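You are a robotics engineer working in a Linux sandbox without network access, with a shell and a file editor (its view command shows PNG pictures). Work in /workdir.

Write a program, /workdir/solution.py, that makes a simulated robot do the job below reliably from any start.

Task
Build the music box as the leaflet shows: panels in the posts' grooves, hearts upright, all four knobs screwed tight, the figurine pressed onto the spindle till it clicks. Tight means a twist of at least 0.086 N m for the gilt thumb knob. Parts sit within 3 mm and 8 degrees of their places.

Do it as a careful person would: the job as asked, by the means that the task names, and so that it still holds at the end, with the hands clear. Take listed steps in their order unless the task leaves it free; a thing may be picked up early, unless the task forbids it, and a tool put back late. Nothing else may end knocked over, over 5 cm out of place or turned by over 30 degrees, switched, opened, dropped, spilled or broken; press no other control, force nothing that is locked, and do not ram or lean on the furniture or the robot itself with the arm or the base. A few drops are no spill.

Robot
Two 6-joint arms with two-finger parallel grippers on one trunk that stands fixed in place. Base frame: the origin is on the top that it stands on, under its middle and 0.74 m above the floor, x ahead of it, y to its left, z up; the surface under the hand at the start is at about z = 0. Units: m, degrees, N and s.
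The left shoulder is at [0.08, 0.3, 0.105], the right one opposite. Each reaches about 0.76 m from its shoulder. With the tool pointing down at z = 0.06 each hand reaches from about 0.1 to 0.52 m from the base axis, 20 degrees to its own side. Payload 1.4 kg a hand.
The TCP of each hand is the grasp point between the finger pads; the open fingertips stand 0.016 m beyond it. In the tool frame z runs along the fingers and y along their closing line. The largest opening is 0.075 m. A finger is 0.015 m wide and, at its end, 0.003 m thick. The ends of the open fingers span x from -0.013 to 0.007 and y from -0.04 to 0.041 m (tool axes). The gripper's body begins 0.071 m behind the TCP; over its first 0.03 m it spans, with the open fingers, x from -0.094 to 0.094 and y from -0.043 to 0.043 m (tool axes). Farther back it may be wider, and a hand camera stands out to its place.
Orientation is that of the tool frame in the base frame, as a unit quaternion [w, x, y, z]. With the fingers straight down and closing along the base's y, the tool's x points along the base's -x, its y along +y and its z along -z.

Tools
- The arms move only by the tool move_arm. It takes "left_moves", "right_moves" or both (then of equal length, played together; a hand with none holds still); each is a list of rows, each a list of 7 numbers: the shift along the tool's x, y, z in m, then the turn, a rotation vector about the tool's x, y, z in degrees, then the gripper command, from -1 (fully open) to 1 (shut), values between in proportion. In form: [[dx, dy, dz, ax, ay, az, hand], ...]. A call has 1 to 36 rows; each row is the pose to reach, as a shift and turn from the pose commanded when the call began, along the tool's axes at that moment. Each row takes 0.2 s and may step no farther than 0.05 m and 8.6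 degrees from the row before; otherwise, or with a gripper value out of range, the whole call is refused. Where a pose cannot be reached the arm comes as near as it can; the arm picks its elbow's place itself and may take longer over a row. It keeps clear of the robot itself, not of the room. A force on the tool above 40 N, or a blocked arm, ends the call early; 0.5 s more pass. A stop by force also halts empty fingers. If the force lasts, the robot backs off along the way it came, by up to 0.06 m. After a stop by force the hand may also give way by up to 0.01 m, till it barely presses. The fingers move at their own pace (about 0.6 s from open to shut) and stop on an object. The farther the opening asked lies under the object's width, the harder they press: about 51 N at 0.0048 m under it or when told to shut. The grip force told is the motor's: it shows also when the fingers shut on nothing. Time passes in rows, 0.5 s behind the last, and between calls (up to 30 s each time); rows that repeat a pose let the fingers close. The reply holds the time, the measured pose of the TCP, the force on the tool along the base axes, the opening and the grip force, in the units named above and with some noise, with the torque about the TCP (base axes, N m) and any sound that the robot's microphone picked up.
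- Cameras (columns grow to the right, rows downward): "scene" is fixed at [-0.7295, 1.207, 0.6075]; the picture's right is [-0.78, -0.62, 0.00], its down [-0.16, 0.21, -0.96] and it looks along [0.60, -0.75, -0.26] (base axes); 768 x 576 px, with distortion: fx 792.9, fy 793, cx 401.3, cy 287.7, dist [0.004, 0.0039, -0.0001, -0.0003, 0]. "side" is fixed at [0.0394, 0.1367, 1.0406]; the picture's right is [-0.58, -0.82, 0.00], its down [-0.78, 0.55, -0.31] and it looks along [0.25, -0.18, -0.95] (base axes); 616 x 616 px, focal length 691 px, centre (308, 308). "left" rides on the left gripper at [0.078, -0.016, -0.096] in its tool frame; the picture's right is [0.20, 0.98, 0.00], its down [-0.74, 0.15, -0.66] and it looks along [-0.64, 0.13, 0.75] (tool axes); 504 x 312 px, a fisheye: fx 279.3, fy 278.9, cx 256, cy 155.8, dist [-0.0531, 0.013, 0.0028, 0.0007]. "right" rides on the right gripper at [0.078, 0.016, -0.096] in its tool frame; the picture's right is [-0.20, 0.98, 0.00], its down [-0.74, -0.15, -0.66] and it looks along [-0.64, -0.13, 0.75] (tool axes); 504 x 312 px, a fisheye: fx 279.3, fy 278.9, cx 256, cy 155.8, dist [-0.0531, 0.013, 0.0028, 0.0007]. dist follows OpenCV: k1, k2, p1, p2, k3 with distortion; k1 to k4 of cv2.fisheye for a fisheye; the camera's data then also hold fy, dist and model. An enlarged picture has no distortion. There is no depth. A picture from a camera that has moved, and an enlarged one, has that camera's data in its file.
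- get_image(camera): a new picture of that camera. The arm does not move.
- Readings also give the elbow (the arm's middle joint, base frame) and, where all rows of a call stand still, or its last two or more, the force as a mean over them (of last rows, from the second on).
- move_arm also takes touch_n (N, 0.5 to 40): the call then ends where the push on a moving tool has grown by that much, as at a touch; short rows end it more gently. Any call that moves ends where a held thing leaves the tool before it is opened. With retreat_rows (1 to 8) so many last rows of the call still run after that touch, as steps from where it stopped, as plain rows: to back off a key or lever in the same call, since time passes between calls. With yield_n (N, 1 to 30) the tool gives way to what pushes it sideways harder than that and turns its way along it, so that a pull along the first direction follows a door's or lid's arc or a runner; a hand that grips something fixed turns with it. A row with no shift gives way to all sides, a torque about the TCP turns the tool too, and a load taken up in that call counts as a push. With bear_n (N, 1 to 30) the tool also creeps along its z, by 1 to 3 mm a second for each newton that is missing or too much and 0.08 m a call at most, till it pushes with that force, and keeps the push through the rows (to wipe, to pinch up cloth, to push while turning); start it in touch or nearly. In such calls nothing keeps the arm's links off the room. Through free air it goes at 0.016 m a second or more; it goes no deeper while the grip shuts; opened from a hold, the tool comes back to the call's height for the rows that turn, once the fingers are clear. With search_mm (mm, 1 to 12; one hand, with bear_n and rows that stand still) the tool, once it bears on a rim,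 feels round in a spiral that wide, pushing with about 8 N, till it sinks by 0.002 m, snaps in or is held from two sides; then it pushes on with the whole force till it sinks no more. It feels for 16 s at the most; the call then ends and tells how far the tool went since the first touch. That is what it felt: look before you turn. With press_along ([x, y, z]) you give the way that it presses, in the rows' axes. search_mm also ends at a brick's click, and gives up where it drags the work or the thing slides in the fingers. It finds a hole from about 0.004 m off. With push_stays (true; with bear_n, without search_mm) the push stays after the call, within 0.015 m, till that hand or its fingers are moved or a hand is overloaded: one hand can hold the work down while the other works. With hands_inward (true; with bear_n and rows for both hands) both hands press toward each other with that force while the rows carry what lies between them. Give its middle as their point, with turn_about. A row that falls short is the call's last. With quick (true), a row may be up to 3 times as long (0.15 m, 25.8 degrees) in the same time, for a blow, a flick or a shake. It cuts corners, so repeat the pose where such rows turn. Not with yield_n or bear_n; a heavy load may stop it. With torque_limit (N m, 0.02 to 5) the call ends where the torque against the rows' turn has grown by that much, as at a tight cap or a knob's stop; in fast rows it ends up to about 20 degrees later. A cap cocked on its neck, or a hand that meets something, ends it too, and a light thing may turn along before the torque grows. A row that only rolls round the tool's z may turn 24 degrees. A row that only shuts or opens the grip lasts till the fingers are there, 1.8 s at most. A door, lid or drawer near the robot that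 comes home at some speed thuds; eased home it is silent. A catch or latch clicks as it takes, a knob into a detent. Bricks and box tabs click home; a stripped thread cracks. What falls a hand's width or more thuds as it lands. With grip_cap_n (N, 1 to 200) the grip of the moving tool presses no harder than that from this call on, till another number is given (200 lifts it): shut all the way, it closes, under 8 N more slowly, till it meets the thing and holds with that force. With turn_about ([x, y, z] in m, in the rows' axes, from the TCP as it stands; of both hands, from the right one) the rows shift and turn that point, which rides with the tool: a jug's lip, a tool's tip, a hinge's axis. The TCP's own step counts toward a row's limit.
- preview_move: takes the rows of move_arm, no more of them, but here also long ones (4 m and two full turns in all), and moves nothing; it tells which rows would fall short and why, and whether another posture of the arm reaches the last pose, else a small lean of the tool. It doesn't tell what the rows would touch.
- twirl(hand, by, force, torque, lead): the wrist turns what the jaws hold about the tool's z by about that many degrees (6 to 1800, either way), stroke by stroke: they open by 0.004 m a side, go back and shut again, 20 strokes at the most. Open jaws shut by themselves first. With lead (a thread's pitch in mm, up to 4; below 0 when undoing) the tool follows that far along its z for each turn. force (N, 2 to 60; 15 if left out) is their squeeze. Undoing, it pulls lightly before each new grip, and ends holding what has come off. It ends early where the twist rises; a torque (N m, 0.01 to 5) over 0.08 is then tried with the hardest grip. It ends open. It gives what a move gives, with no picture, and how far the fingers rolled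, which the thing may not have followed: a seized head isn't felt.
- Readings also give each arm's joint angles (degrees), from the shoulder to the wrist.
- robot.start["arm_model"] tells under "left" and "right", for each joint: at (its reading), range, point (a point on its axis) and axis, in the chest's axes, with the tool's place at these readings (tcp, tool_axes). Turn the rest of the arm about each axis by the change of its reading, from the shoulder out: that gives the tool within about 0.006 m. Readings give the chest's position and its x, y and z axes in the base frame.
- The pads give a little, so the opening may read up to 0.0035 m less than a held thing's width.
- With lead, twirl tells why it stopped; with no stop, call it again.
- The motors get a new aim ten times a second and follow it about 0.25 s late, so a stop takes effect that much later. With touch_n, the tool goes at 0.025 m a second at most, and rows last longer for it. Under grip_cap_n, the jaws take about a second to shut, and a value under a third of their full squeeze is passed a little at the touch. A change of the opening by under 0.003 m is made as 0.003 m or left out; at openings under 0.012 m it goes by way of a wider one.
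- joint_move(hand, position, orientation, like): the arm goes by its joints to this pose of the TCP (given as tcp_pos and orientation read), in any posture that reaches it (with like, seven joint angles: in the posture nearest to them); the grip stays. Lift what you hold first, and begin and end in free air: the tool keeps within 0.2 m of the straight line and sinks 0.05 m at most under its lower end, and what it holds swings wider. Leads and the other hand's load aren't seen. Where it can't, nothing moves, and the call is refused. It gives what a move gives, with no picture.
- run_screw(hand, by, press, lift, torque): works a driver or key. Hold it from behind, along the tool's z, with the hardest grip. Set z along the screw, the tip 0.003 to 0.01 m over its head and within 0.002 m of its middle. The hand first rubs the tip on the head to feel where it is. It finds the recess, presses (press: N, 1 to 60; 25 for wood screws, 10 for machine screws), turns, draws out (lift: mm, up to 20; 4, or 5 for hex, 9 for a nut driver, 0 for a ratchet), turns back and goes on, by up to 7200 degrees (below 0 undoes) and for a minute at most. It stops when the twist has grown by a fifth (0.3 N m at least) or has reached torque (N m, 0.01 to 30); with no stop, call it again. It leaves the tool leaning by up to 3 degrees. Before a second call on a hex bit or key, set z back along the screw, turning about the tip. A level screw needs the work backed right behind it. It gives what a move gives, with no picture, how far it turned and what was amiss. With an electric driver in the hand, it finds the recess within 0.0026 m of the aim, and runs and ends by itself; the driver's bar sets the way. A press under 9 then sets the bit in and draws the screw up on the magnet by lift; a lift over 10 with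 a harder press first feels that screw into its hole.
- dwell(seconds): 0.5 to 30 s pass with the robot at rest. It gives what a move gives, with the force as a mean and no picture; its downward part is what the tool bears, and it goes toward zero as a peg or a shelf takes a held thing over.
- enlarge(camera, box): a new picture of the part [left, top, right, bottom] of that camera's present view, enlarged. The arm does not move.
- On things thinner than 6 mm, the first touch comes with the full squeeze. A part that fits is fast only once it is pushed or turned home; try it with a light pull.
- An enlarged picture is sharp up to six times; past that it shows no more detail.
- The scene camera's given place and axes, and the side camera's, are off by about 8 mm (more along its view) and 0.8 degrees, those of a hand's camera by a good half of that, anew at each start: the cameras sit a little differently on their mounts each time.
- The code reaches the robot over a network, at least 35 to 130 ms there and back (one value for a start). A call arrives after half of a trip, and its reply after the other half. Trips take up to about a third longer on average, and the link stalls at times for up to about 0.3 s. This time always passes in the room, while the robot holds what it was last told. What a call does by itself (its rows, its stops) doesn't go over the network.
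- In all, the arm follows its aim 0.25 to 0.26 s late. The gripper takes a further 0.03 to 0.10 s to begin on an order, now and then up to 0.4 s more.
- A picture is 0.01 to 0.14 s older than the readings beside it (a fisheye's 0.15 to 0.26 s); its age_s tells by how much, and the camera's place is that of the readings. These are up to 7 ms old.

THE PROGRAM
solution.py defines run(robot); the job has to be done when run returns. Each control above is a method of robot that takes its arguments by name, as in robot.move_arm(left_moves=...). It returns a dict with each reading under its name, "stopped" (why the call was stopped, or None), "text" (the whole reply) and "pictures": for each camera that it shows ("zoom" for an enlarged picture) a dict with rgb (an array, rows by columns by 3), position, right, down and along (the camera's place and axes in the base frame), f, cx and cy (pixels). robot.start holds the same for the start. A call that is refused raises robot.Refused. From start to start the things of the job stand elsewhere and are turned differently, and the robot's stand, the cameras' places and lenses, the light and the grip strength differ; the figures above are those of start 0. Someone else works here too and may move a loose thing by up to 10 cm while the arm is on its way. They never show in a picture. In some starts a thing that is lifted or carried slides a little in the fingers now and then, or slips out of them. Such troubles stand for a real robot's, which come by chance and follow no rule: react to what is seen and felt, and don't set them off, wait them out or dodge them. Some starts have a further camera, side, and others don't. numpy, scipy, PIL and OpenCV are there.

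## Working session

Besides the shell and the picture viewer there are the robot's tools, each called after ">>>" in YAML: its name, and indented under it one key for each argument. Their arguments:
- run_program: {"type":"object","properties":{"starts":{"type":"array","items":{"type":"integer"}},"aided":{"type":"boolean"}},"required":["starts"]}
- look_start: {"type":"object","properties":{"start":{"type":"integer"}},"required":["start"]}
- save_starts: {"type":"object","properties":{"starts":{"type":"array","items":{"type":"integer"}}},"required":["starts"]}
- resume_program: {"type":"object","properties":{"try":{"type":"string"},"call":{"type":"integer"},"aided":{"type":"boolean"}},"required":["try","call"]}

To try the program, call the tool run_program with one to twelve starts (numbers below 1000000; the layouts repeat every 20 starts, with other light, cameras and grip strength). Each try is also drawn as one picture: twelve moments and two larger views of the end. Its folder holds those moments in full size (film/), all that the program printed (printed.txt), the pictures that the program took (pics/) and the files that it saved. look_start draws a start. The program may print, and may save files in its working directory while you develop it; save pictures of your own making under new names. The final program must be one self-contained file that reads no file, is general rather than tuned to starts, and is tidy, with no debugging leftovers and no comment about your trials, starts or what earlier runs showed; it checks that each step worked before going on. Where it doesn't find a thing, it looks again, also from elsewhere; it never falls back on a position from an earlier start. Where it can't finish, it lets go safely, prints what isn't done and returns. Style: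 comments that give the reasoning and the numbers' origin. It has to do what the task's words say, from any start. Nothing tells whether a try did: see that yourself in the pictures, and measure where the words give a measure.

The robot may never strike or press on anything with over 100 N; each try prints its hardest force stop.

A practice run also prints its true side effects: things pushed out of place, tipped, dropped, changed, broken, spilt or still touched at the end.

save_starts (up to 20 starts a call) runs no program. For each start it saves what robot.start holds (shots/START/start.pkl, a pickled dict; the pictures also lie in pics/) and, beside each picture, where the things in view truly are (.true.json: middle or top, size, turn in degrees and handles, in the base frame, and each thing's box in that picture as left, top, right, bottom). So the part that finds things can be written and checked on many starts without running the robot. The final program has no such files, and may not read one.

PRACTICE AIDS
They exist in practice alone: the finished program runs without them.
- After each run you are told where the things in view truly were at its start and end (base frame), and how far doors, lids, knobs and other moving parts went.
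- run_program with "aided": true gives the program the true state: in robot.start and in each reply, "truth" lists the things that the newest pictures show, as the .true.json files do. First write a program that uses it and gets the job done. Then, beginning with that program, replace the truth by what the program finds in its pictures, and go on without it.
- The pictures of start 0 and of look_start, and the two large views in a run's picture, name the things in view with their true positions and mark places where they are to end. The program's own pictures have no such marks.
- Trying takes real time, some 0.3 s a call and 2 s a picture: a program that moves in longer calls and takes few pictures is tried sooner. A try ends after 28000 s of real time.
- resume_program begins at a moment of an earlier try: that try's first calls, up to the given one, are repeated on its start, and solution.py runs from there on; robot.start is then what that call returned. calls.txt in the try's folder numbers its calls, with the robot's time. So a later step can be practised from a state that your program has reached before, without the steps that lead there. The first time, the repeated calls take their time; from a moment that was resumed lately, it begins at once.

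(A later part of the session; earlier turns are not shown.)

```bash
cd /workdir && sed -n 15,66p src/c_arm.py; cat src/d_shape.py src/e_parts.py
```

```text
SCATTER = np.array([0.06, 0.16, 0.26, 0.19, 0.09, 0.14]) * DEG
BACKLASH = np.array([0.12, 0, 0, 0.04, 0.08, 0.08]) * DEG
EXTRA_LAG = np.array([0, 0, 0, 0.12, 0.12, 0.12])
STIFFNESS = np.array([80, 80, 80, 20, 10, 10])  # N m per radian of lead
# What is calibrated at each start, with its standard deviation: the base's place and turn, the
# joints' zeros, their sag under the hand's weight, their scale, and the camera's mount.
UNKNOWNS = np.r_[0.15, 0.15, 6 * MM, 1 * DEG, 1 * DEG, 8 * DEG, 0, np.full(5, 2.5 * DEG),
                 np.array([0, 2, 3, 3, 6, 10]) * DEG, np.full(6, 0.4 * DEG), spread(4 * MM, 0.6 * DEG)]
BASE, ZERO, SAG, SCALE, MOUNT = slice(0, 6), slice(6, 12), slice(12, 18), slice(18, 24), slice(24, 30)
MID_POSTURE = np.array([0, 20, 80, 50, 90, 0]) * DEG
DOWN = np.diag([-1.0, 1, -1, 1])  # fingers down, closing along y


def links(side, q):
    """The six links' frames and the tool's, from the foot of the first joint."""
    steps = [spin(2, side * q[..., 0], (0, 0, 0.105)), spin(1, q[..., 1], (0.02, 0, 0)),
             spin(1, q[..., 2], (0, 0, UPPER_ARM)), spin(1, q[..., 3], FOREARM),
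             spin(0, side * (q[..., 4] - np.pi / 2), (0, 0, WRIST)), spin(2, side * q[..., 5]),
             pose(p=HAND)]
    return list(itertools.accumulate(steps, np.matmul))


def joint_axes(side, frames):
    return np.stack([f[..., :3, a] * s for f, a, s in
                     zip(frames, (2, 1, 1, 1, 0, 2), (side, 1, 1, 1, side, side))], -2)


def jacobian(side, frames, point):
    """Rows: how the point shifts and the tool turns with each joint."""
    axes = joint_axes(side, frames)
    arms = point[..., None, :] - np.stack([f[..., :3, 3] for f in frames[:6]], -2)
    return np.concatenate([np.cross(axes, arms), axes], -1)


def joints_for(side, T):
    """Closed-form joint angles for a tool pose; a pose out of reach gives a straight elbow."""
    wrist = T[..., :3, 3] - T[..., :3, :3] @ HAND
    heading = np.arctan2(wrist[..., 1], wrist[..., 0])
    M = spin(2, -heading) @ T
    pitch = np.arctan2(M[..., 0, 2], M[..., 2, 2])
    x = norm(wrist[..., :2]) - 0.02 - WRIST * np.sin(pitch)
    z = wrist[..., 2] - 0.105 - WRIST * np.cos(pitch)
    length = norm(FOREARM)
    bend = np.arccos(np.clip((x * x + z * z - UPPER_ARM ** 2 - length ** 2) / (2 * UPPER_ARM * length), -1, 1))
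    shoulder = np.arctan2(x, z) - np.arctan2(length * np.sin(bend), UPPER_ARM + length * np.cos(bend))
    elbow = bend - np.arctan2(FOREARM[0], FOREARM[2])
    return np.stack([side * heading, shoulder, elbow, (pitch - shoulder - elbow + np.pi) % (2 * np.pi) - np.pi,
                     np.pi / 2 - side * np.arcsin(np.clip(M[..., 1, 2], -1, 1)),
                     side * np.arctan2(M[..., 1, 0], M[..., 1, 1])], -1)


def slack(q):

# ---------------------------------------------------------------------------------------------
# Shapes. A solid is a stack of rings (in mm) with a colour; a shape is a few solids.

GREEN, BRASS, CREAM, PINK, RED, DARK, OTHER = range(7)


def oblong(x, y, corner=0.0):
    """A rectangle's outline with rounded corners, anticlockwise."""
    a = (np.arange(4)[:, None] + np.linspace(0, 1, 6 if corner else 1)) * np.pi / 2
    middles = np.array([[1, 1], [-1, 1], [-1, -1], [1, -1]]) * (x / 2 - corner, y / 2 - corner)
    return (middles[:, None] + corner * np.stack([np.cos(a), np.sin(a)], -1)).reshape(-1, 2)


def prism(outline, low, high, chamfer=0.0, at=(0, 0)):
    outline = np.asarray(outline, float)
    n = unit(np.roll(outline, -1, 0) - outline) @ np.array([[0, -1], [1, 0]])
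    before = np.roll(n, 1, 0)
    inner = outline - chamfer * (n + before) / (1 + (n * before).sum(1, keepdims=True))
    layers = [(inner, low), (outline, low + chamfer), (outline, high - chamfer), (inner, high)]
    return np.array([np.c_[ring + at, np.full(len(ring), z)] for ring, z in layers[::1 if chamfer else 3]])


def lathe(*profile, at=(0, 0), sides=32):
    """A round solid from (radius, z) or (radius along x, radius along y, z), bottom first."""
    a = np.arange(sides) * 2 * np.pi / sides
    return np.array([np.c_[p[0] * np.cos(a) + at[0], p[-2] * np.sin(a) + at[1], np.full(sides, p[-1])]
                     for p in profile])


def hole(radius, z, at=(0, 0)):
    """A hole's mouth, as a flat disc just clear of the face that it lies in."""
    return lathe((radius, z - 0.03), (radius, z + 0.03), at=at, sides=16)


class Shape:
    """Faces for hiding, points on edges for fitting, and points on faces for colour and room."""

    def __init__(self, *solids, spacing=2.0):
        self.solids = [rings * MM for _, rings in solids]
        faces, edges = [], []
        for (colour, _), rings in zip(solids, self.solids):
            ends = [np.broadcast_to(r.mean(0), r[None].shape) for r in (rings[0], rings[-1])]
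            a = np.concatenate([ends[0], rings, ends[1]])
            b = np.roll(a, -1, 1)
            quads = np.stack([a[:-1], b[:-1], b[1:], a[1:]], 2)
            n = np.cross(quads[:, :, 2] - quads[:, :, 0], quads[:, :, 3] - quads[:, :, 1])
            n[[0, -1]] = n[[0, -1]].sum(1, keepdims=True)
            n = unit(n)
            faces.append((quads.reshape(-1, 4, 3), n.reshape(-1, 3), np.full(n.size // 3, colour)))
            edges.append(np.stack([a[1:-1], b[1:-1], n[:-1], n[1:]], 2).reshape(-1, 4, 3))
            edges.append(np.stack([a[1:-2], a[2:-1], n[1:-1], np.roll(n, 1, 1)[1:-1]], 2).reshape(-1, 4, 3))
        self.quads, self.normals, colours = (np.concatenate(part) for part in zip(*faces))
        self.corners = np.concatenate([rings.reshape(-1, 3) for rings in self.solids])
        self.middle = (self.corners.min(0) + self.corners.max(0)) / 2
        self.radius = norm(self.corners - self.middle).max()

        edges = np.concatenate(edges)
        edges = edges[norm(edges[:, 1] - edges[:, 0]) > 0.2 * MM]
        count = np.ceil(norm(edges[:, 1] - edges[:, 0]) / (spacing * MM)).astype(int)
        share = np.concatenate([(np.arange(c) + 0.5) / c for c in count])[:, None]
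        start, end, self.left, self.right = np.moveaxis(np.repeat(edges, count, 0), 1, 0)
        self.edge, self.run = start + share * (end - start), (end - start) / np.repeat(count, count)[:, None]
        self.sharp = (self.left * self.right).sum(1) < np.cos(40 * DEG)

        bend = np.cumsum(norm(self.run) * norm(self.left - self.right))
        self.outer = np.searchsorted(bend, (np.arange(70) + 0.5) / 70 * bend[-1])  # likely on the outline

        # Evenly by area, at low-discrepancy places within the faces.
        q = self.quads
        area = np.cumsum(norm(np.cross(q[:, 2] - q[:, 0], q[:, 3] - q[:, 1])))
        k = np.arange(400) + 0.5
        face = np.searchsorted(area, k * 0.6180340 % 1 * area[-1])
        s, t = (k * 0.7548777 % 1)[:, None], (k * 0.5698403 % 1)[:, None]
        q = q[face]
        t = np.where(norm(q[:, 1:2] - q[:, :1]) < 1e-9, t ** 0.5, t)
        t = np.where(norm(q[:, 3:] - q[:, 2:3]) < 1e-9, t ** 2, t)
        self.skin = (1 - t) * ((1 - s) * q[:, 0] + s * q[:, 1]) + t * ((1 - s) * q[:, 3] + s * q[:, 2])
        self.skin_normal, self.skin_colour = self.normals[face], colours[face]

    def hides(self, T, eye, points, slack=0.4 * MM):
        """Which world points this shape, at pose T, hides from the eye."""
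        back = inv(T)
        eye, points = apply(back, eye[None])[0], apply(back, points)
        rays, to_middle = points - eye, self.middle - eye
        length = norm(rays)
        near = (norm(np.cross(rays, to_middle)) < self.radius * length) & (length > norm(to_middle) - self.radius)
        hidden = np.zeros(len(points), bool)
        if near.any():
            quads = self.quads - eye
            offset = (quads[:, 0] * self.normals).sum(1)
            quads, normals, offset = quads[offset < 0], self.normals[offset < 0], offset[offset < 0]
            rays = rays[near].astype(np.float32)
            behind = rays @ normals.T.astype(np.float32) < offset - slack
            for k in range(4):
                behind &= rays @ np.cross(quads[:, k], quads[:, k - 1]).T.astype(np.float32) >= 0
            hidden[near] = behind.any(1)
        return hidden


def unhidden(view, points, things):
    """Which points the view shows, given (shape, pose) pairs that may stand in the way."""
    shown = view.inside(view.project(points), 3)
    for shape, T in things:
        shown[shown] = ~shape.hides(T, view.eye, points[shown])
    return shown


def edge_matches(view, shape, T, others, reach):
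    """For the edge points that the view shows: their places on the shape, their weights, the
    lines' normals in the picture, and the picture's edges within `reach` across each line."""
    to_eye = apply(inv(T), view.eye[None])[0] - shape.edge
    left, right = (shape.left * to_eye).sum(1) > 0, (shape.right * to_eye).sum(1) > 0
    # Outlines count fully; creases may show no contrast, and count less.
    kind = (left != right) + 0.4 * (left & right & shape.sharp)
    index = np.flatnonzero(kind)
    index = index[unhidden(view, apply(T, shape.edge[index]), [(shape, T), *others])]
    uv = view.project(apply(T, shape.edge[index]))
    run = view.project(apply(T, shape.edge[index] + shape.run[index])) - uv
    along = unit(run)
    across = along @ np.array([[0, 1], [-1, 0]])
    scale = view.f / max(norm(apply(T, shape.middle[None])[0] - view.eye), 0.05)
    half = int(np.clip(reach * scale + 3, 4, 45))
    steps = np.arange(-half - 1, half + 2)
    line = uv[:, None] + across[:, None] * steps[:, None]
    gx, gy = sample(view.slope[0], line), sample(view.slope[1], line)
    normal = norm(gx * across[:, None, :1] + gy * across[:, None, 1:])
    skew = norm(gx * along[:, None, :1] + gy * along[:, None, 1:])
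    a, b, c = normal[:, :-2], normal[:, 1:-1], normal[:, 2:]
    place = steps[1:-1] + np.clip(0.5 * (c - a) / np.maximum(2 * b - a - c, 1e-6), -0.5, 0.5)
    strength = np.maximum(b - 1.5 * skew[:, 1:-1], 0) * (b >= a) * (b > c) * sample(view.gain, line[:, 1:-1])
    place += (uv * across).sum(1, keepdims=True)
    return shape.edge[index], kind[index] * norm(run), across, place, strength ** 2 / (1 + strength ** 2), scale


def fit(shape, T, views, doubt, reach=None, prior=None):
    """Moves a shape till its edges lie on the edges in the views, each given with the things that
    may hide it there. `doubt` is the covariance of the prior pose, about the shape's middle.
    Gives the pose, its covariance, and the share of the shown edges that were found."""
    centred = pose(p=shape.middle)
    prior, T = (T if prior is None else prior) @ centred, T @ centred
    stay = np.linalg.inv(doubt)
    reach = reach or 2 * np.sqrt(np.diag(doubt)[:3].max())
    H, found, shown = stay, 0, 0
    for width in np.geomspace(max(reach, 0.6 * MM), 0.5 * MM, 2 + int(np.log2(max(reach / MM, 1)))):
        matches = [edge_matches(view, shape, T @ inv(centred), others, 1.5 * width) for view, others in views]
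        for blur in width * np.array([0.6, 0.5, 0.4, 0.3]):
            H, pull, found, shown = stay.copy(), stay @ gap(T, prior), 0, 0
            for (view, _), (points, weight, across, place, strength, scale) in zip(views, matches):
                world = apply(T, points - shape.middle)
                uv, depth = view.project(world), (world - view.eye) @ view.T[:3, 2]
                off = place - (uv * across).sum(1, keepdims=True)
                sigma = max(blur * scale, 0.7)
                likely = strength * np.exp(-0.5 * (off / sigma) ** 2)
                total = likely.sum(1)
                sure = total / (total + 0.15)
                plane = np.c_[across * view.f, -((uv - view.centre) * across).sum(1)] @ view.T[:3, :3].T
                J = np.c_[plane, np.cross(world - T[:3, 3], plane)] / depth[:, None]
                # Some 12 pixels of edge count as one measurement; the model is good to 0.15 mm.
                w = weight * sure / 12 / (0.5 * sigma ** 2 + (0.15 * MM * scale) ** 2)
                H += J.T @ (J * w[:, None])
                pull += J.T @ (w * (likely * off).sum(1) / np.maximum(total, 1e-9))
                near = strength * np.exp(-0.5 * (off / max(0.3 * MM * scale, 0.9)) ** 2)
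                found, shown = found + weight @ near.max(1), shown + weight.sum()
            T = nudged(T, np.linalg.solve(H, pull))
    return T @ inv(centred), np.linalg.inv(H), found / (shown + 20)

# ---------------------------------------------------------------------------------------------
# The kit. All sizes are in mm and were measured in close pictures against the board's grid.
# A part's frame lies in the middle of its underside, with z up as it is built in.

CORNERS = np.array([[1, 1], [1, -1], [-1, -1], [-1, 1]])
RODS = CORNERS * (36, 48)
FLOOR, ROD_TOP, PIN_TOP = 31, 91.2, 40.2
POST_FOOT = FLOOR - 3  # the posts stand in shallow pockets
DECK_FOOT = POST_FOOT + 50
SPINDLE_TOP = FLOOR + 71


def grips(width, centre, beyond, leans, headings=(0, 180), cost=0.0):
    """Tool poses on a part. The jaws close across `centre`, and the fingertips reach `beyond` it.
    The tool leans about the closing line; at lean 0 it comes down the part's axis. `cost` counts
    against using the grip in the box."""
    heading, lean = np.array(list(itertools.product(headings, leans))).T * DEG
    T = spin(2, heading, np.array(centre) * MM) @ spin(1, lean) @ DOWN @ pose(p=(0, 0, (beyond - 16) * MM))
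    return T, np.full(len(T), width * MM), np.full(len(T), cost)


def every(step, end=180):
    return np.arange(-end, min(end + 1, 180), step)


class Kind:
    """A kind of part: its shape, its telling colour, the orientations in which it rests, the
    turns about its middle after which it looks much the same, or is the same, and its grips."""

    def __init__(self, name, shape, colour, rests, lookalikes, holds, twin=None):
        self.name, self.shape, self.colour = name, shape, colour
        self.telling = shape.skin[shape.skin_colour == colour]
        self.round = len(lookalikes) == 1
        centred = pose(p=shape.middle)
        self.lookalikes = centred @ np.array(lookalikes) @ inv(centred)
        self.twins = centred @ np.array([pose()] if twin is None else [pose(), twin]) @ inv(centred)
        self.rests = [self.grounded(R) for R in rests]
        self.stable = np.array([self.grounded(R @ turn @ twin) for R in rests
                                for turn in self.lookalikes for twin in self.twins])
        self.grips, self.widths, self.costs = (np.concatenate(part) for part in zip(*holds))

    def grounded(self, T):
        """The pose shifted till the part's middle is over the origin and it touches z = 0."""
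        return moved(T, -np.r_[apply(T, self.shape.middle[None])[0, :2], apply(T, self.shape.corners)[:, 2].min()])

    def nearest_rest(self, T):
        return self.stable[(self.stable[:, 2, :3] @ T[2, :3]).argmax()]


HALF_TURN = spin(2, np.pi)


def lying(tilt, rolls):
    return list(spin(1, tilt * DEG) @ spin(2, np.array(rolls) * DEG))


def panel(name, length, *stand):
    # The edges are bare wood; the heart is printed on both faces, point down, on a cream disc.
    a = np.arange(24) * np.pi / 12
    heart = np.c_[11.4 * np.sin(-a) ** 3, 24.2 + 9.5 * np.cos(a) - 3 * np.cos(2 * a) - 2 * np.cos(3 * a)]
    marks = [(colour, rings[..., [0, 2, 1]] * (1, -1, 1)) for y in (-1, 1) for colour, rings in
             ((OTHER, lathe((16.2, y * 2.03 - 0.02), (16.2, y * 2.03 + 0.02), at=(0, 23.4), sides=24)),
              (RED, prism(heart, y * 2.08 - 0.02, y * 2.08 + 0.02)))]
    shape = Shape((PINK, prism(oblong(length, 4), 0, 46)), *marks, *stand)
    shape.skin_colour[abs(shape.skin_normal[:, 1]) < 0.5] = OTHER
    if stand:
        return Kind(name, shape, RED, [pose()], [pose()], [grips(4, (0, 0, 36), 8, [0])])
    return Kind(name, shape, RED, [pose(), spin(0, 90 * DEG)], [pose(), spin(1, np.pi)],
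                [grips(4, (0, 0, 38), 7, every(7.5, 45))], HALF_TURN)


QUARTERS = (0, 90, 180, 270)
MOVEMENT = Kind('movement', Shape(
    (BRASS, prism(oblong(60, 38, 3.6), 0, 3.9, 0.4)), *[(OTHER, hole(2.6, 3.9, (x, 0))) for x in (-25.2, 25.2)],
    (BRASS, lathe((13, 3.9), (13, 22.1), (12.1, 23))), (OTHER, lathe((2.5, 23), (2.5, 70), (1.5, 71), sides=16)),
    (DARK, prism(oblong(6.2, 29.6), 3.9, 15.9, at=(16.6, 0))), (OTHER, prism(oblong(6.2, 29.6), 3.9, 15.9, at=(-16.6, 0)))),
    BRASS, [pose()], lying(0, (0, 180)), [grips(26, (0, 0, 16), 6, every(7.5, 30))])
POST = Kind('post', Shape(
    (GREEN, prism([(-10, -10), (10, -10), (10, -2.35), (5.5, -2.35), (5.5, 2.35), (10, 2.35), (10, 10), (2.35, 10),
                   (2.35, 5.5), (-2.35, 5.5), (-2.35, 10), (-10, 10)], 0, 50, 0.7)),
    (OTHER, hole(3, 50)), (OTHER, hole(3, 0))),
    GREEN, [pose(), *lying(90, [0])], lying(0, QUARTERS),
    [grips(20, (0, 0, z), 7, np.array(leans), QUARTERS) for z, leans in
     ((34, every(10, 80)), (25, (-90, 90)), (16, 180 + every(10, 80)))], pose(rot(np.pi * unit(EX + EY))))
LONG_PANEL, SHORT_PANEL = panel('long panel', 84), panel('short panel', 60)
DECK = Kind('deck', Shape(
    (CREAM, prism(oblong(126, 102, 8), 0, 5, 0.6)), *[(OTHER, hole(3.1, 5, at[::-1])) for at in RODS],
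    (CREAM, lathe((21.9, 5), (21.9, 15.7), (21.1, 16.5))), (OTHER, hole(3.9, 16.5)), spacing=3),
    CREAM, [pose()], lying(0, (0, 90)), [grips(43.8, (0, 0, 11), 3, every(7.5, 30), every(15))], HALF_TURN)
KNOB = Kind('knob', Shape((BRASS, lathe((7, 0), (7, 7), (9.5, 7.05), (9.9, 7.5), (9.9, 16), (8.3, 18), (5.4, 19.3), (2, 20)))),
            BRASS, [pose(), *lying(90, [0]), *lying(180, [0])], [pose()],
            # At a lean of -15 degrees the wrist's middle is over the knob, so mainly the wrist turns it.
            [grips(19.8, (0, 0, 11.5), 5, [-15], every(15)),
             grips(19.8, (0, 0, 11.5), 4, [lean for lean in every(22.5) if lean not in (0, -22.5)], every(30), np.inf)])
FIGURINE = Kind('figurine', Shape(
    (PINK, lathe((19.2, 0), (20, 0.8), (20, 10.2), (19.2, 11))), (OTHER, hole(2.8, 0)),
    (CREAM, lathe((16.4, 11), (16.6, 15), (15.2, 21), (13, 27), (9.7, 32), (8.2, 6.2, 34), (7.9, 6.2, 39), (9.4, 6.9, 45),
                  (11.8, 7.5, 51), (12.8, 6.4, 56), (10.7, 5, 59.5), (5.6, 4, 61), (4, 3.5, 63), sides=24))),
    PINK, [pose(), *lying(100, [0])], lying(0, (0, 45, 90, 135)),
    [grips(40, (0, 0, 6), 3.5, every(7.5, 15), every(15)),
     grips(40, (0, 0, 8), 2.5, [side * lean for side in (1, -1) for lean in (55, 60, 65, 75, 85, 100, 115)], every(15), 0.5)], HALF_TURN)

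PLINTH = Shape(
    (CREAM, prism(oblong(108.8, 132.8, 7.2), 18, 25.4)), (CREAM, prism(oblong(105.6, 129.6, 6.2), 25.4, FLOOR, 0.6)),
    *[(BRASS, lathe((2.4, FLOOR), (2.4, ROD_TOP - 1.3), (1.5, ROD_TOP), at=at, sides=12)) for at in RODS],
    *[(BRASS, lathe((1.9, FLOOR), (1.9, PIN_TOP - 1.4), (0.8, PIN_TOP), at=(0, y), sides=12)) for y in (-25, 25)],
    *[(CREAM, prism(oblong(21.2, 21.2), FLOOR, FLOOR + 0.03, at=at)) for at in RODS],
    *[(OTHER, prism(oblong(9, 111.3), 18, 26, at=(x, 0))) for x in (-59.2, 59.2)],
    *[(OTHER, prism(oblong(87.7, 9), 18, 26, at=(0, y))) for y in (-71.2, 71.2)], spacing=3)
STAND_SOLID = OTHER, prism(oblong(110, 22), -0.4, 10.6)
STAND = Shape(STAND_SOLID, spacing=4)
IN_STAND = {LONG_PANEL: panel('long panel', 84, STAND_SOLID), SHORT_PANEL: panel('short panel', 60, STAND_SOLID)}
LEAFLET_FOOT, LEAFLET_HALF = 0.178, 0.21  # an A3 sheet that leans back by 30 degrees, behind the board

# A finger's sections: z, x from and to, and its inner and outer face from the jaw's opening.
FINGER = np.array([(-66, -88, 7, 3.4, 27), (-56, -84, 7, 3.4, 26), (-48, -66, 7, 2.9, 22), (-38, -55, 7, 2.4, 17),
                   (-26, -43.7, 7, 1.7, 13), (-12, -30.6, 6.6, 1, 8), (-4, -24, 6.6, 0.5, 5.8), (15.5, -5.5, 6.3, -0.5, 2.9)])


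@functools.lru_cache(None)
def finger_shape(opening_mm):
    """Both fingers, 0.7 mm stouter than they are: what lies next to their outline is not used."""
    half = opening_mm / 2
    return Shape(*[(DARK, np.array([[(x, y, z + 0.7) for x, y in ((x1 + 0.7, y1), (x0 - 0.7, y1), (x0 - 0.7, y0), (x1 + 0.7, y0))]
                                    for z, x0, x1, inner, outer in FINGER
                                    for y0, y1 in [sorted((side * (half + inner - 0.7), side * (half + outer + 0.7)))]]))
                   for side in (1, -1)], spacing=50)


@functools.lru_cache(None)
def hand_points(opening_mm):
    """Points on the fingers, on the body with the camera (the data sheet's box), and on the wrist."""
    points = []
    for z in (16, 12, 7, 1, -6, -14, -23, -33, -44, -56):
        x0, x1, inner, outer = (np.interp(z, FINGER[:, 0], FINGER[:, k]) for k in range(1, 5))
        points += itertools.product(np.linspace(x0, x1, int((x1 - x0) / (6 if z > -20 else 12)) + 2),
                                    np.outer((1, -1), opening_mm / 2 + np.array([inner, outer])).ravel(), [z])
    points += itertools.product(np.linspace(-94, 94, 15), np.linspace(-43, 43, 7), [-68])
    points += itertools.product((-94, -44, 0, 50, 100), (-45, 0, 45), (-100, -125))
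    points += [(-44 + 42 * np.cos(a), 42 * np.sin(a), z) for a in every(45) * DEG for z in (-160, -200, -250)]
    return np.array(points) * MM
```

```bash
cd /workdir && cat src/j_hand.py
```

```text
# ---------------------------------------------------------------------------------------------
# Handling one part with one arm.

HOVER = 3 * MM
THREAD_PITCH = 0.8 * MM  # M5
# The pads slip on a knob at about 0.005 N m for each newton of the cap on the grip. A stop on torque
# is good to about 0.06 N m, so a limit of 0.16 proves the 0.086 N m that count as tight.
LIGHT_GRIP, FIRM_GRIP, TWIST = 20, 35, 0.16


class Lost(Trouble):
    """The part is not where it was thought to be."""


class Handling:
    def __init__(self, cell, arm, part):
        self.cell, self.arm, self.part, self.kind = cell, cell.use(arm), part, part.kind
        self.shape = part.kind.shape

    def look(self, margin=8 * MM):
        """A close picture of the part, with the things that may hide it there."""
        view = self.arm.look(self.part.middle, self.shape.radius + margin)
        near = [(shape, T) for shape, T in self.cell.things([self.part])
                if norm(apply(T, shape.middle[None])[0] - self.part.middle) < shape.radius + 0.12]
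        return [(view, [fingers_in(view), *near])]

    def move(self, T, speed, **options):
        stopped = self.arm.follow(self.arm.line(T, speed), **options)
        if stopped:
            raise Trouble(f'the {self.arm.name} arm stopped: {stopped}')

    def raised(self, T, height):
        """The tool pose T lifted by the height, or by as much of it as the arm can reach."""
        poses = moved(T, np.linspace(0, height, 20)[:, None] * EZ)
        return poses[np.argmin(np.r_[True, slack(self.arm.solve(poses[1:])) > 0.5 * DEG, False]) - 1]

    def over(self, T):
        """The pose above T at which the fingertips are clear of the part's top."""
        top = apply(self.part.T, self.shape.corners)[:, 2].max()
        return self.raised(T, max(RISE, top + 22 * MM - T[2, 3]))

    def widest(self, T, width):
        """The opening for a tool at T that leaves the most room both inside and outside the jaws."""
        room = self.cell.room(self.arm, [self.part], self.part.middle)
        for jaw_gap in np.array([14, 11, 8, 6, 4, 3, 2]) * MM:
            opening = min(width + 2 * jaw_gap, FULL_OPENING)
            if room.clearance(apply(T, hand_points(round(opening / MM))), min(jaw_gap, 6 * MM)).min() > 0:
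                break
        return opening

    def spot(self):
        """Measures the loose part from where the hand is."""
        part = self.part
        turns = self.kind.lookalikes if self.kind in (POST, MOVEMENT) else [pose()]
        score, T = best_fit(self.kind, part.T, self.look(25 * MM), 2.5, turns)
        DEV.log('spot', self.kind.name, '%.2f' % score, gap(part.T, T) / spread(MM, DEG))  # DEV
        if score < DOUBTFUL:
            raise Lost(f'the {self.kind.name} is not seen where it was')
        part.T = T

    def pick(self, grip, width):
        """Takes the part, unless it turns out to lie so differently that it needs a new plan."""
        arm, part = self.arm, self.part
        arm.opening = self.widest(part.T @ grip, width)
        self.cell.travel(arm, [arm.solve(self.over(part.T @ grip))], self.cell.room(arm, near=part.middle))
        before = part.T
        self.spot()
        if self.kind.round:
            part.T = nudged(before, np.r_[part.T[:3, 3] - before[:3, 3], np.cross(before[:3, 2], part.T[:3, 2])])
        change = gap(before, part.T)
        if norm(change[3:]) < 12 * DEG and norm(change[:3]) < 8 * MM:
            self.grasp(grip, width)
            if part.stand is not None:
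                self.cell.stands.append(part.stand)
                part.stand = None
            self.lift()

    def lift(self):
        """Straight up: clear of the board, or in the box clear of the rods."""
        T = self.arm.tool()
        in_box = (abs(T[:2, 3]) < (0.07, 0.08)).all()
        lowest = apply(T, self.cell.outline(self.arm))[:, 2].min()
        self.move(self.raised(T, max(RISE, in_box * (SPINDLE_TOP * MM + 6 * MM - lowest))), 0.05)

    def grasp(self, grip, width):
        """Comes straight down on the part and closes the jaws."""
        arm, part, opening = self.arm, self.part, self.arm.opening
        T = part.T @ grip
        above = moved(T, EZ * (arm.tool()[2, 3] - T[2, 3]))
        room = (opening - width) / 2
        arm.settle(above, 16 * MM * EZ, room / 4, 3 * DEG, 5 * MM, tries=4)
        self.move(T, 0.04)
        arm.settle(T, 8 * MM * EZ, 1.2 * MM, 2 * DEG, 1.5 * MM, tries=3)
        arm.fingers(0)
        DEV.log('closed', '%.1f of %.1f' % (arm.width / MM, width / MM), arm.reply[arm.name + '_gripper_force'])  # DEV
        if abs(arm.width - width) > min(5 * MM, 0.8 * width):
            self.let_go(opening)
            raise Lost(f'the fingers missed the {self.kind.name}')
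        # The jaws have centred the part and squared it to their faces; it still stands at its height.
        tool = arm.tool()
        slip = gap(inv(tool) @ part.T, inv(grip))
        held = nudged(inv(tool) @ part.T, slip * (0, 1, 0, 1, 0, 1))
        arm.held, arm.gripped = (part, inv(held)), arm.width
        part.T = tool @ held
        covariance = np.linalg.inv(np.linalg.inv(in_axes(tool, (1.5, 1, 1.5), (1, 2, 1.5)))
                                   + np.diag([0, 0, (0.3 * MM) ** -2, 0, 0, 0]))
        self.feel(covariance)

    def feel(self, covariance=None):
        """Measures how the part lies in the hand. It can slide only along the jaws' faces."""
        arm, part = self.arm, self.part
        if not arm.holds():
            raise Lost(f'the {self.kind.name} slipped out')
        part.T = arm.tool() @ inv(arm.held[1])
        views = self.look()
        tool = views[0][0].tool
        expected = tool @ inv(arm.held[1])
        if covariance is None:
            covariance = in_axes(tool, (0.8, 0.2, 0.8), (0.4, 2, 0.4))
        score, T, _ = confirm(self.kind, expected, views, covariance, 3 * MM)
        DEV.log('feel %.2f' % score, gap(inv(tool) @ expected, inv(tool) @ T) / spread(MM, DEG))  # DEV
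        arm.held, part.T = (part, inv(T) @ tool), T
        return score

    def let_go(self, opening):
        """Opens the jaws and leaves straight up."""
        arm = self.arm
        if arm.held:
            self.part.T = arm.tool() @ inv(arm.held[1])
        arm.relax()
        arm.fingers(opening)
        arm.held = None
        self.move(self.over(arm.tool()), 0.06)

    def bring(self, T, height):
        """Carries the part to this height above the pose T."""
        arm = self.arm
        self.cell.travel(arm, [arm.solve(self.raised(T @ arm.held[1], height))],
                         self.cell.room(arm, near=self.part.middle))

    def put_down(self, T):
        arm = self.arm
        self.bring(T, RISE)
        self.feel()
        self.move(moved(T, HOVER * EZ) @ arm.held[1], 0.04)
        self.move(moved(T, -1.5 * MM * EZ) @ arm.held[1], 0.012, learn=0)
        self.let_go(self.widest(arm.tool(), arm.gripped + 1 * MM))
        # A part that was let go at a tilt drops flat about its lowest point.
        flat, corners = laid_flat(self.kind, self.part.T), apply(self.part.T, self.shape.corners)
        self.part.T = moved(flat, (corners - apply(flat, self.shape.corners))[corners[:, 2].argmin()] * (1, 1, 0))

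    def put_aside(self):
        """Puts the part down on any free spot that suits the present grip."""
        places = resting_places(self.part, self.cell.room(self.arm), self.cell.rng)
        cost = grip_costs(self.arm, places, self.arm.held[1][None], RISE, 3 * DEG)[:, 0]
        if not np.isfinite(cost).any():
            raise Trouble(f'there is no place to put the {self.kind.name} down')
        self.put_down(places[cost.argmin()])

    # ----- fitting a part in

    def height(self):
        return (self.arm.tool() @ inv(self.arm.held[1]))[2, 3]

    def wiggle(self, q, radius):
        """Rows about the posture q that lead the part's foot over a figure of loops and twist it
        to and fro. The moving joints lose their friction, so chamfers can guide the part."""
        arm = self.arm
        frames = arm.frames(q)
        J = jacobian(arm.side, frames, apply(frames[6], inv(arm.held[1])[None, :3, 3])[0])
        phases = np.arange(1, 17)[:, None] / 16 * 2 * np.pi * (2, 3, 1)
        wrist = np.sin(phases) * radius * (1, 1, 0.5 / self.shape.radius) @ np.linalg.inv(J[3:, [0, 1, 5]])
        rows = np.tile(q, (len(wrist), 1))
        rows[:, 3:] += wrist
        rows[:, 1] -= wrist @ J[3:, 2] / J[1, 2]  # the shoulder keeps the height
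        return rows

    def push(self, rows):
        stopped = self.arm.follow(rows, rest=1, learn=0)
        if stopped:
            raise Trouble(f'the {self.kind.name} is blocked: {stopped}')

    def engage(self, T, entry, depth):
        """Lowers the part, aimed at the pose T, till it is that deep in its guide."""
        arm = self.arm
        point = inv(arm.held[1])[:3, 3]
        touch = arm.solve(moved(T, (entry - T[2, 3]) * EZ) @ arm.held[1])
        # The shoulder is about level with the box, so it alone lowers the tool almost straight,
        # while friction holds the other joints where they were set.
        frames = arm.frames(touch)
        per_metre = np.eye(6)[1] / jacobian(arm.side, frames, apply(frames[6], point[None])[0])[1, 2]
        hover = arm.tool(touch + HOVER * per_metre)
        self.move(hover, 0.03)
        arm.settle(hover, point, 0.45 * MM)
        # The arm gives about 0.5 N for each millimetre that it is kept from going.
        pressed = arm.link + (entry - 6 * MM - self.height()) * per_metre
        self.push(np.linspace(arm.link, pressed, 5)[1:])
        for radius in (1.5 * MM, 2.5 * MM, 4 * MM, None):
            DEV.log('engage: sank %.1f' % ((entry - self.height()) / MM), 'off', arm.miss(T @ arm.held[1], point)[[0, 1, 3, 4, 5]] / spread(MM, DEG)[1:], arm.force)  # DEV
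            if self.height() < entry - depth:
                return True
            if radius:
                self.push(self.wiggle(pressed, radius))
        return False

    def sink(self, T):
        """Slides the part down its guide to the pose T, in steps too short to build up force.
        Where it catches on a step, it is wiggled under a light push."""
        arm, stuck = self.arm, 0
        while stuck < 5:
            before = self.height() - T[2, 3]
            step = min(6 * MM if stuck else 14 * MM, before + 4 * MM)
            rows = arm.line(moved(T, (before - step) * EZ) @ arm.held[1], 0.025)
            self.push(np.vstack([rows, self.wiggle(rows[-1], (0.3 + 1.2 * stuck) * MM)]) if stuck else rows)
            left = self.height() - T[2, 3]
            DEV.log('sink: %d left %.1f' % (stuck, left / MM), arm.force)  # DEV
            if left < 0.7 * MM:
                return True
            stuck = 0 if before - left > 0.5 * step + 0.5 * MM else stuck + 1
        return False

    def aim(self, seat, view):
        """The pose for the part, from where the picture shows the things that guide it."""
        cell, hiding = self.cell, [fingers_in(view), *view.carried]
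        cell.plinth = cell.fit_plinth([view], 0.3 * MM)
        DEV.log('plinth', gap(pose(), cell.plinth) / spread(MM, DEG))  # DEV
        T = seat.nearest(cell.plinth, self.part.T)
        if self.kind in IN_STAND:
            posts = sorted((p for p in cell.parts if p.kind is POST and p.seat), key=lambda p: norm(p.middle - T[:3, 3]))[:2]
            grooves = []
            for post in posts:
                post.T = fit(POST.shape, post.seat.nearest(cell.plinth, post.T), [(view, hiding + cell.things([post]))],
                             in_axes(np.eye(3), (0.4, 0.4, 0.05), (0.2, 0.2, 1.5)), 1.5 * MM)[0]
                both = apply(post.T, np.array([[5.5, 0, 25], [0, 5.5, 25]]) * MM)
                grooves.append(apply(inv(T), both)[norm(both - T[:3, 3]).argmin()])
            (x0, y0, _), (x1, y1, _) = grooves
            DEV.log('grooves', np.array(grooves)[:, :2].ravel() / MM)  # DEV
            T = T @ spin(2, (y1 - y0) / (x1 - x0), ((x0 + x1) / 2, (y0 + y1) / 2, 0))
        return T

    def set_in(self, seat, depth):
        """Brings the part over its seat and into its guide. Gives the pose that it was aimed at."""
        arm = self.arm
        for _ in range(6):
            self.feel()
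            T = self.aim(seat, arm.look())
            if self.engage(T, seat.entry, depth):
                return T
            self.move(self.raised(T @ arm.held[1], seat.rise), 0.03)
        raise Trouble(f'the {self.kind.name} does not go in')

    def seen_at(self, T, views, starts):
        """Measures the released part near its pose T. Its guide fixes it sideways, so one picture
        tells its height."""
        fits = [confirm(self.kind, start, views, in_axes(np.eye(3), (0.5, 0.5, 2), (1, 1, 6)), 2.5 * MM) for start in starts]
        score, found, _ = max(fits, key=lambda result: result[0])
        DEV.log('seen %.2f' % score, gap(T, found) / spread(MM, DEG))  # DEV
        return found if score > DOUBTFUL else None

    def is_seated(self, T, felt):
        """Looks whether the released part sits at T: from where the hand is, and from another side
        too unless the arm felt it go home and the first look agrees."""
        part, views = self.part, self.look(25 * MM)
        turns = spin(2, np.array([0, 15, -15, 30, -30, 45] if self.kind is POST else [0]) * DEG)
        starts = [moved(T, rise * EZ) @ turn for turn in turns for rise in (0, 3 * MM, part.T[2, 3] - T[2, 3])]

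        def home(found):
            rises = (apply(found, self.shape.corners) - apply(T, self.shape.corners))[:, 2]
            return rises.mean() < 1.3 * MM and rises.max() < 2 * MM and (self.kind.round or abs(gap(T, found)[5]) < 5 * DEG)

        found = self.seen_at(T, views, starts[:3]) if felt else None
        if found is None or not home(found):
            self.cell.go_and_look(self.arm, part.middle, 0.17, [views[0][0].eye], 45 * DEG)
            found = self.seen_at(T, views + self.look(25 * MM), starts)
        if found is None:
            raise Lost(f'the {self.kind.name} is not seen in its place')
        part.T = found
        return home(found)

    def insert(self, T, seat):
        self.bring(T, seat.rise)
        T = self.set_in(seat, {KNOB: 2 * MM, FIGURINE: 1.5 * MM}.get(self.kind, 2.5 * MM))
        self.drive_home(T, seat, self.arm.held[1], self.arm.gripped)

    def drive_home(self, T, seat, grip, width):
        """Takes a part that is in its guide down to the pose T, lets go and checks it."""
        arm, part = self.arm, self.part
        for _ in range(3):
            if not arm.held:
                if self.kind in (KNOB, FIGURINE):
                    part.T = pose(T[:3, :3], part.T[:3, 3])
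                arm.opening = self.widest(part.T @ grip, width + 1 * MM)
                self.cell.travel(arm, [arm.solve(self.over(part.T @ grip))], self.cell.room(arm, near=part.middle))
                self.grasp(grip, width)
            felt = {KNOB: self.screw, FIGURINE: self.press}.get(self.kind, self.sink)(T)
            self.let_go(self.widest(arm.tool(), width + 1 * MM))
            # A knob's twist and the figurine's click cannot be seen; they must have been felt.
            if self.is_seated(T, felt) and (felt or self.kind not in (KNOB, FIGURINE)):
                part.seat, seat.part = seat, part
                return
        raise Trouble(f'the {self.kind.name} does not go home')

    # ----- the knobs and the figurine

    def stroke(self, T, start, end, speed, **options):
        """Turns the hand about the knob's axis, from one angle to another from the pose T."""
        arm = self.arm
        angles = start + (end - start) * eased_shares(abs(end - start) / speed)
        return arm.follow(arm.solve(T @ spin(2, angles) @ arm.held[1]), learn=0, **options)

    def screw(self, T):
        """Runs the knob down with a light grip, which slips once it bears, then tightens it.
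        Tells whether the twist was felt."""
        arm, part = self.arm, self.part
        angles = np.arange(-240, 241, 2) * DEG
        blocked = angles[(slack(arm.solve(T @ spin(2, angles) @ arm.held[1])) < 5 * DEG) & (abs(angles) > 3 * DEG)]
        first, last = blocked[blocked > 0].min(), blocked[blocked < 0].max()
        DEV.log('span', first / DEG, last / DEG, 'height', self.height() / MM)  # DEV
        # The first stroke starts the thread. It is slow, and pushes with about 1.5 N.
        if self.stroke(moved(T, (self.height() - T[2, 3] - 3 * MM) * EZ), 0, last, 40 * DEG):
            raise Trouble('the knob is blocked')
        arm.held = part, KNOB.grips[norm(gap(KNOB.grips, arm.held[1])[:, 3:]).argmin()]
        at, level = last, moved(T, 1.5 * MM * EZ)

        def regrip(angle, cap):
            arm.fingers(34 * MM, cap)
            self.stroke(level, at, angle, 90 * DEG, quick=True)
            arm.settle(level @ spin(2, angle) @ arm.held[1], 11 * MM * EZ, 2 * MM, 3 * DEG, 2 * MM, tries=3)
            arm.fingers(0, cap)
            if not arm.holds():
                raise Lost('the knob has come off its rod')

        high = 5 * MM
        for _ in range(4):
            for _ in range(int(np.ceil(high / THREAD_PITCH * 2 * np.pi / (first - last)))):
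                regrip(first, LIGHT_GRIP)
                self.stroke(moved(level, -2.5 * MM * EZ), first, last, 80 * DEG, quick=True)
            arm.fingers(44 * MM, LIGHT_GRIP)
            part.T = moved(T, 2 * MM * EZ)
            found = self.seen_at(T, self.look(), [moved(T, rise * EZ) for rise in (0, 2.5 * MM, 5 * MM)])
            if found is None:
                raise Lost('the knob is not seen on its rod')
            high = found[2, 3] - T[2, 3]
            if high < 0.9 * MM:
                break
        else:
            return False
        middle = (first + last) / 2
        for _ in range(8):
            regrip(middle + 50 * DEG, HARDEST)
            stopped = self.stroke(T, middle + 50 * DEG, middle - 50 * DEG, 30 * DEG, torque_limit=TWIST)
            at = gap(T, arm.tool() @ inv(arm.held[1]))[5]
            at = middle + (at - middle + np.pi) % (2 * np.pi) - np.pi
            DEV.log('tighten', (middle + 50 * DEG - at) / DEG, stopped, arm.reply[arm.name + '_ft_torque'])  # DEV
            if stopped and 'torque' in stopped:
                # After such a stop the arm may pull back a little. A last stroke, with a grip that
                # slips at the same twist, makes sure that the knob is left tight.
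                regrip(middle + 20 * DEG, FIRM_GRIP)
                self.stroke(T, middle + 20 * DEG, middle - 20 * DEG, 25 * DEG)
                DEV.log('last', arm.reply[arm.name + '_ft_torque'], arm.reply[arm.name + '_gripper_force'])  # DEV
                arm.fingers(34 * MM)
                return True
        return False

    def press(self, T):
        """Pushes the figurine down its spindle, harder and harder till it clicks. Each joint leads
        by just its share of the force, so that the push stays straight."""
        arm = self.arm
        for force in (6, 11, 16, 21, 26, 31):
            frames = arm.frames(arm.link)
            J = jacobian(arm.side, frames, apply(frames[6], inv(arm.held[1])[None, :3, 3])[0])
            upright = arm.solve(moved(T, (self.height() - T[2, 3]) * EZ) @ arm.held[1])
            aim = upright + arm.lead(upright, -np.sign(J[:, 2]) * (0, 1, 1, 0, 0, 0)) - force * J[:, 2] / STIFFNESS
            stopped = arm.send([*np.linspace(arm.aim, aim, 5)[1:], aim, aim, aim])
            DEV.log('press', force, 'left %.1f' % ((self.height() - T[2, 3]) / MM), arm.force, arm.miss(T @ arm.held[1], inv(arm.held[1])[:3, 3]) / spread(MM, DEG), 'kp', -jacobian(arm.side, frames, frames[6][:3, 3]) @ np.r_[arm.force, arm.reply[arm.name + '_ft_torque']], (arm.aim - arm.motor) / DEG, [l for l in arm.reply['text'].split('\n') if not l.startswith(('left', 'right', 'chest', 't:'))])  # DEV
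            if stopped or 'click' in arm.reply['text']:
                break
        return 'click' in arm.reply['text']
```

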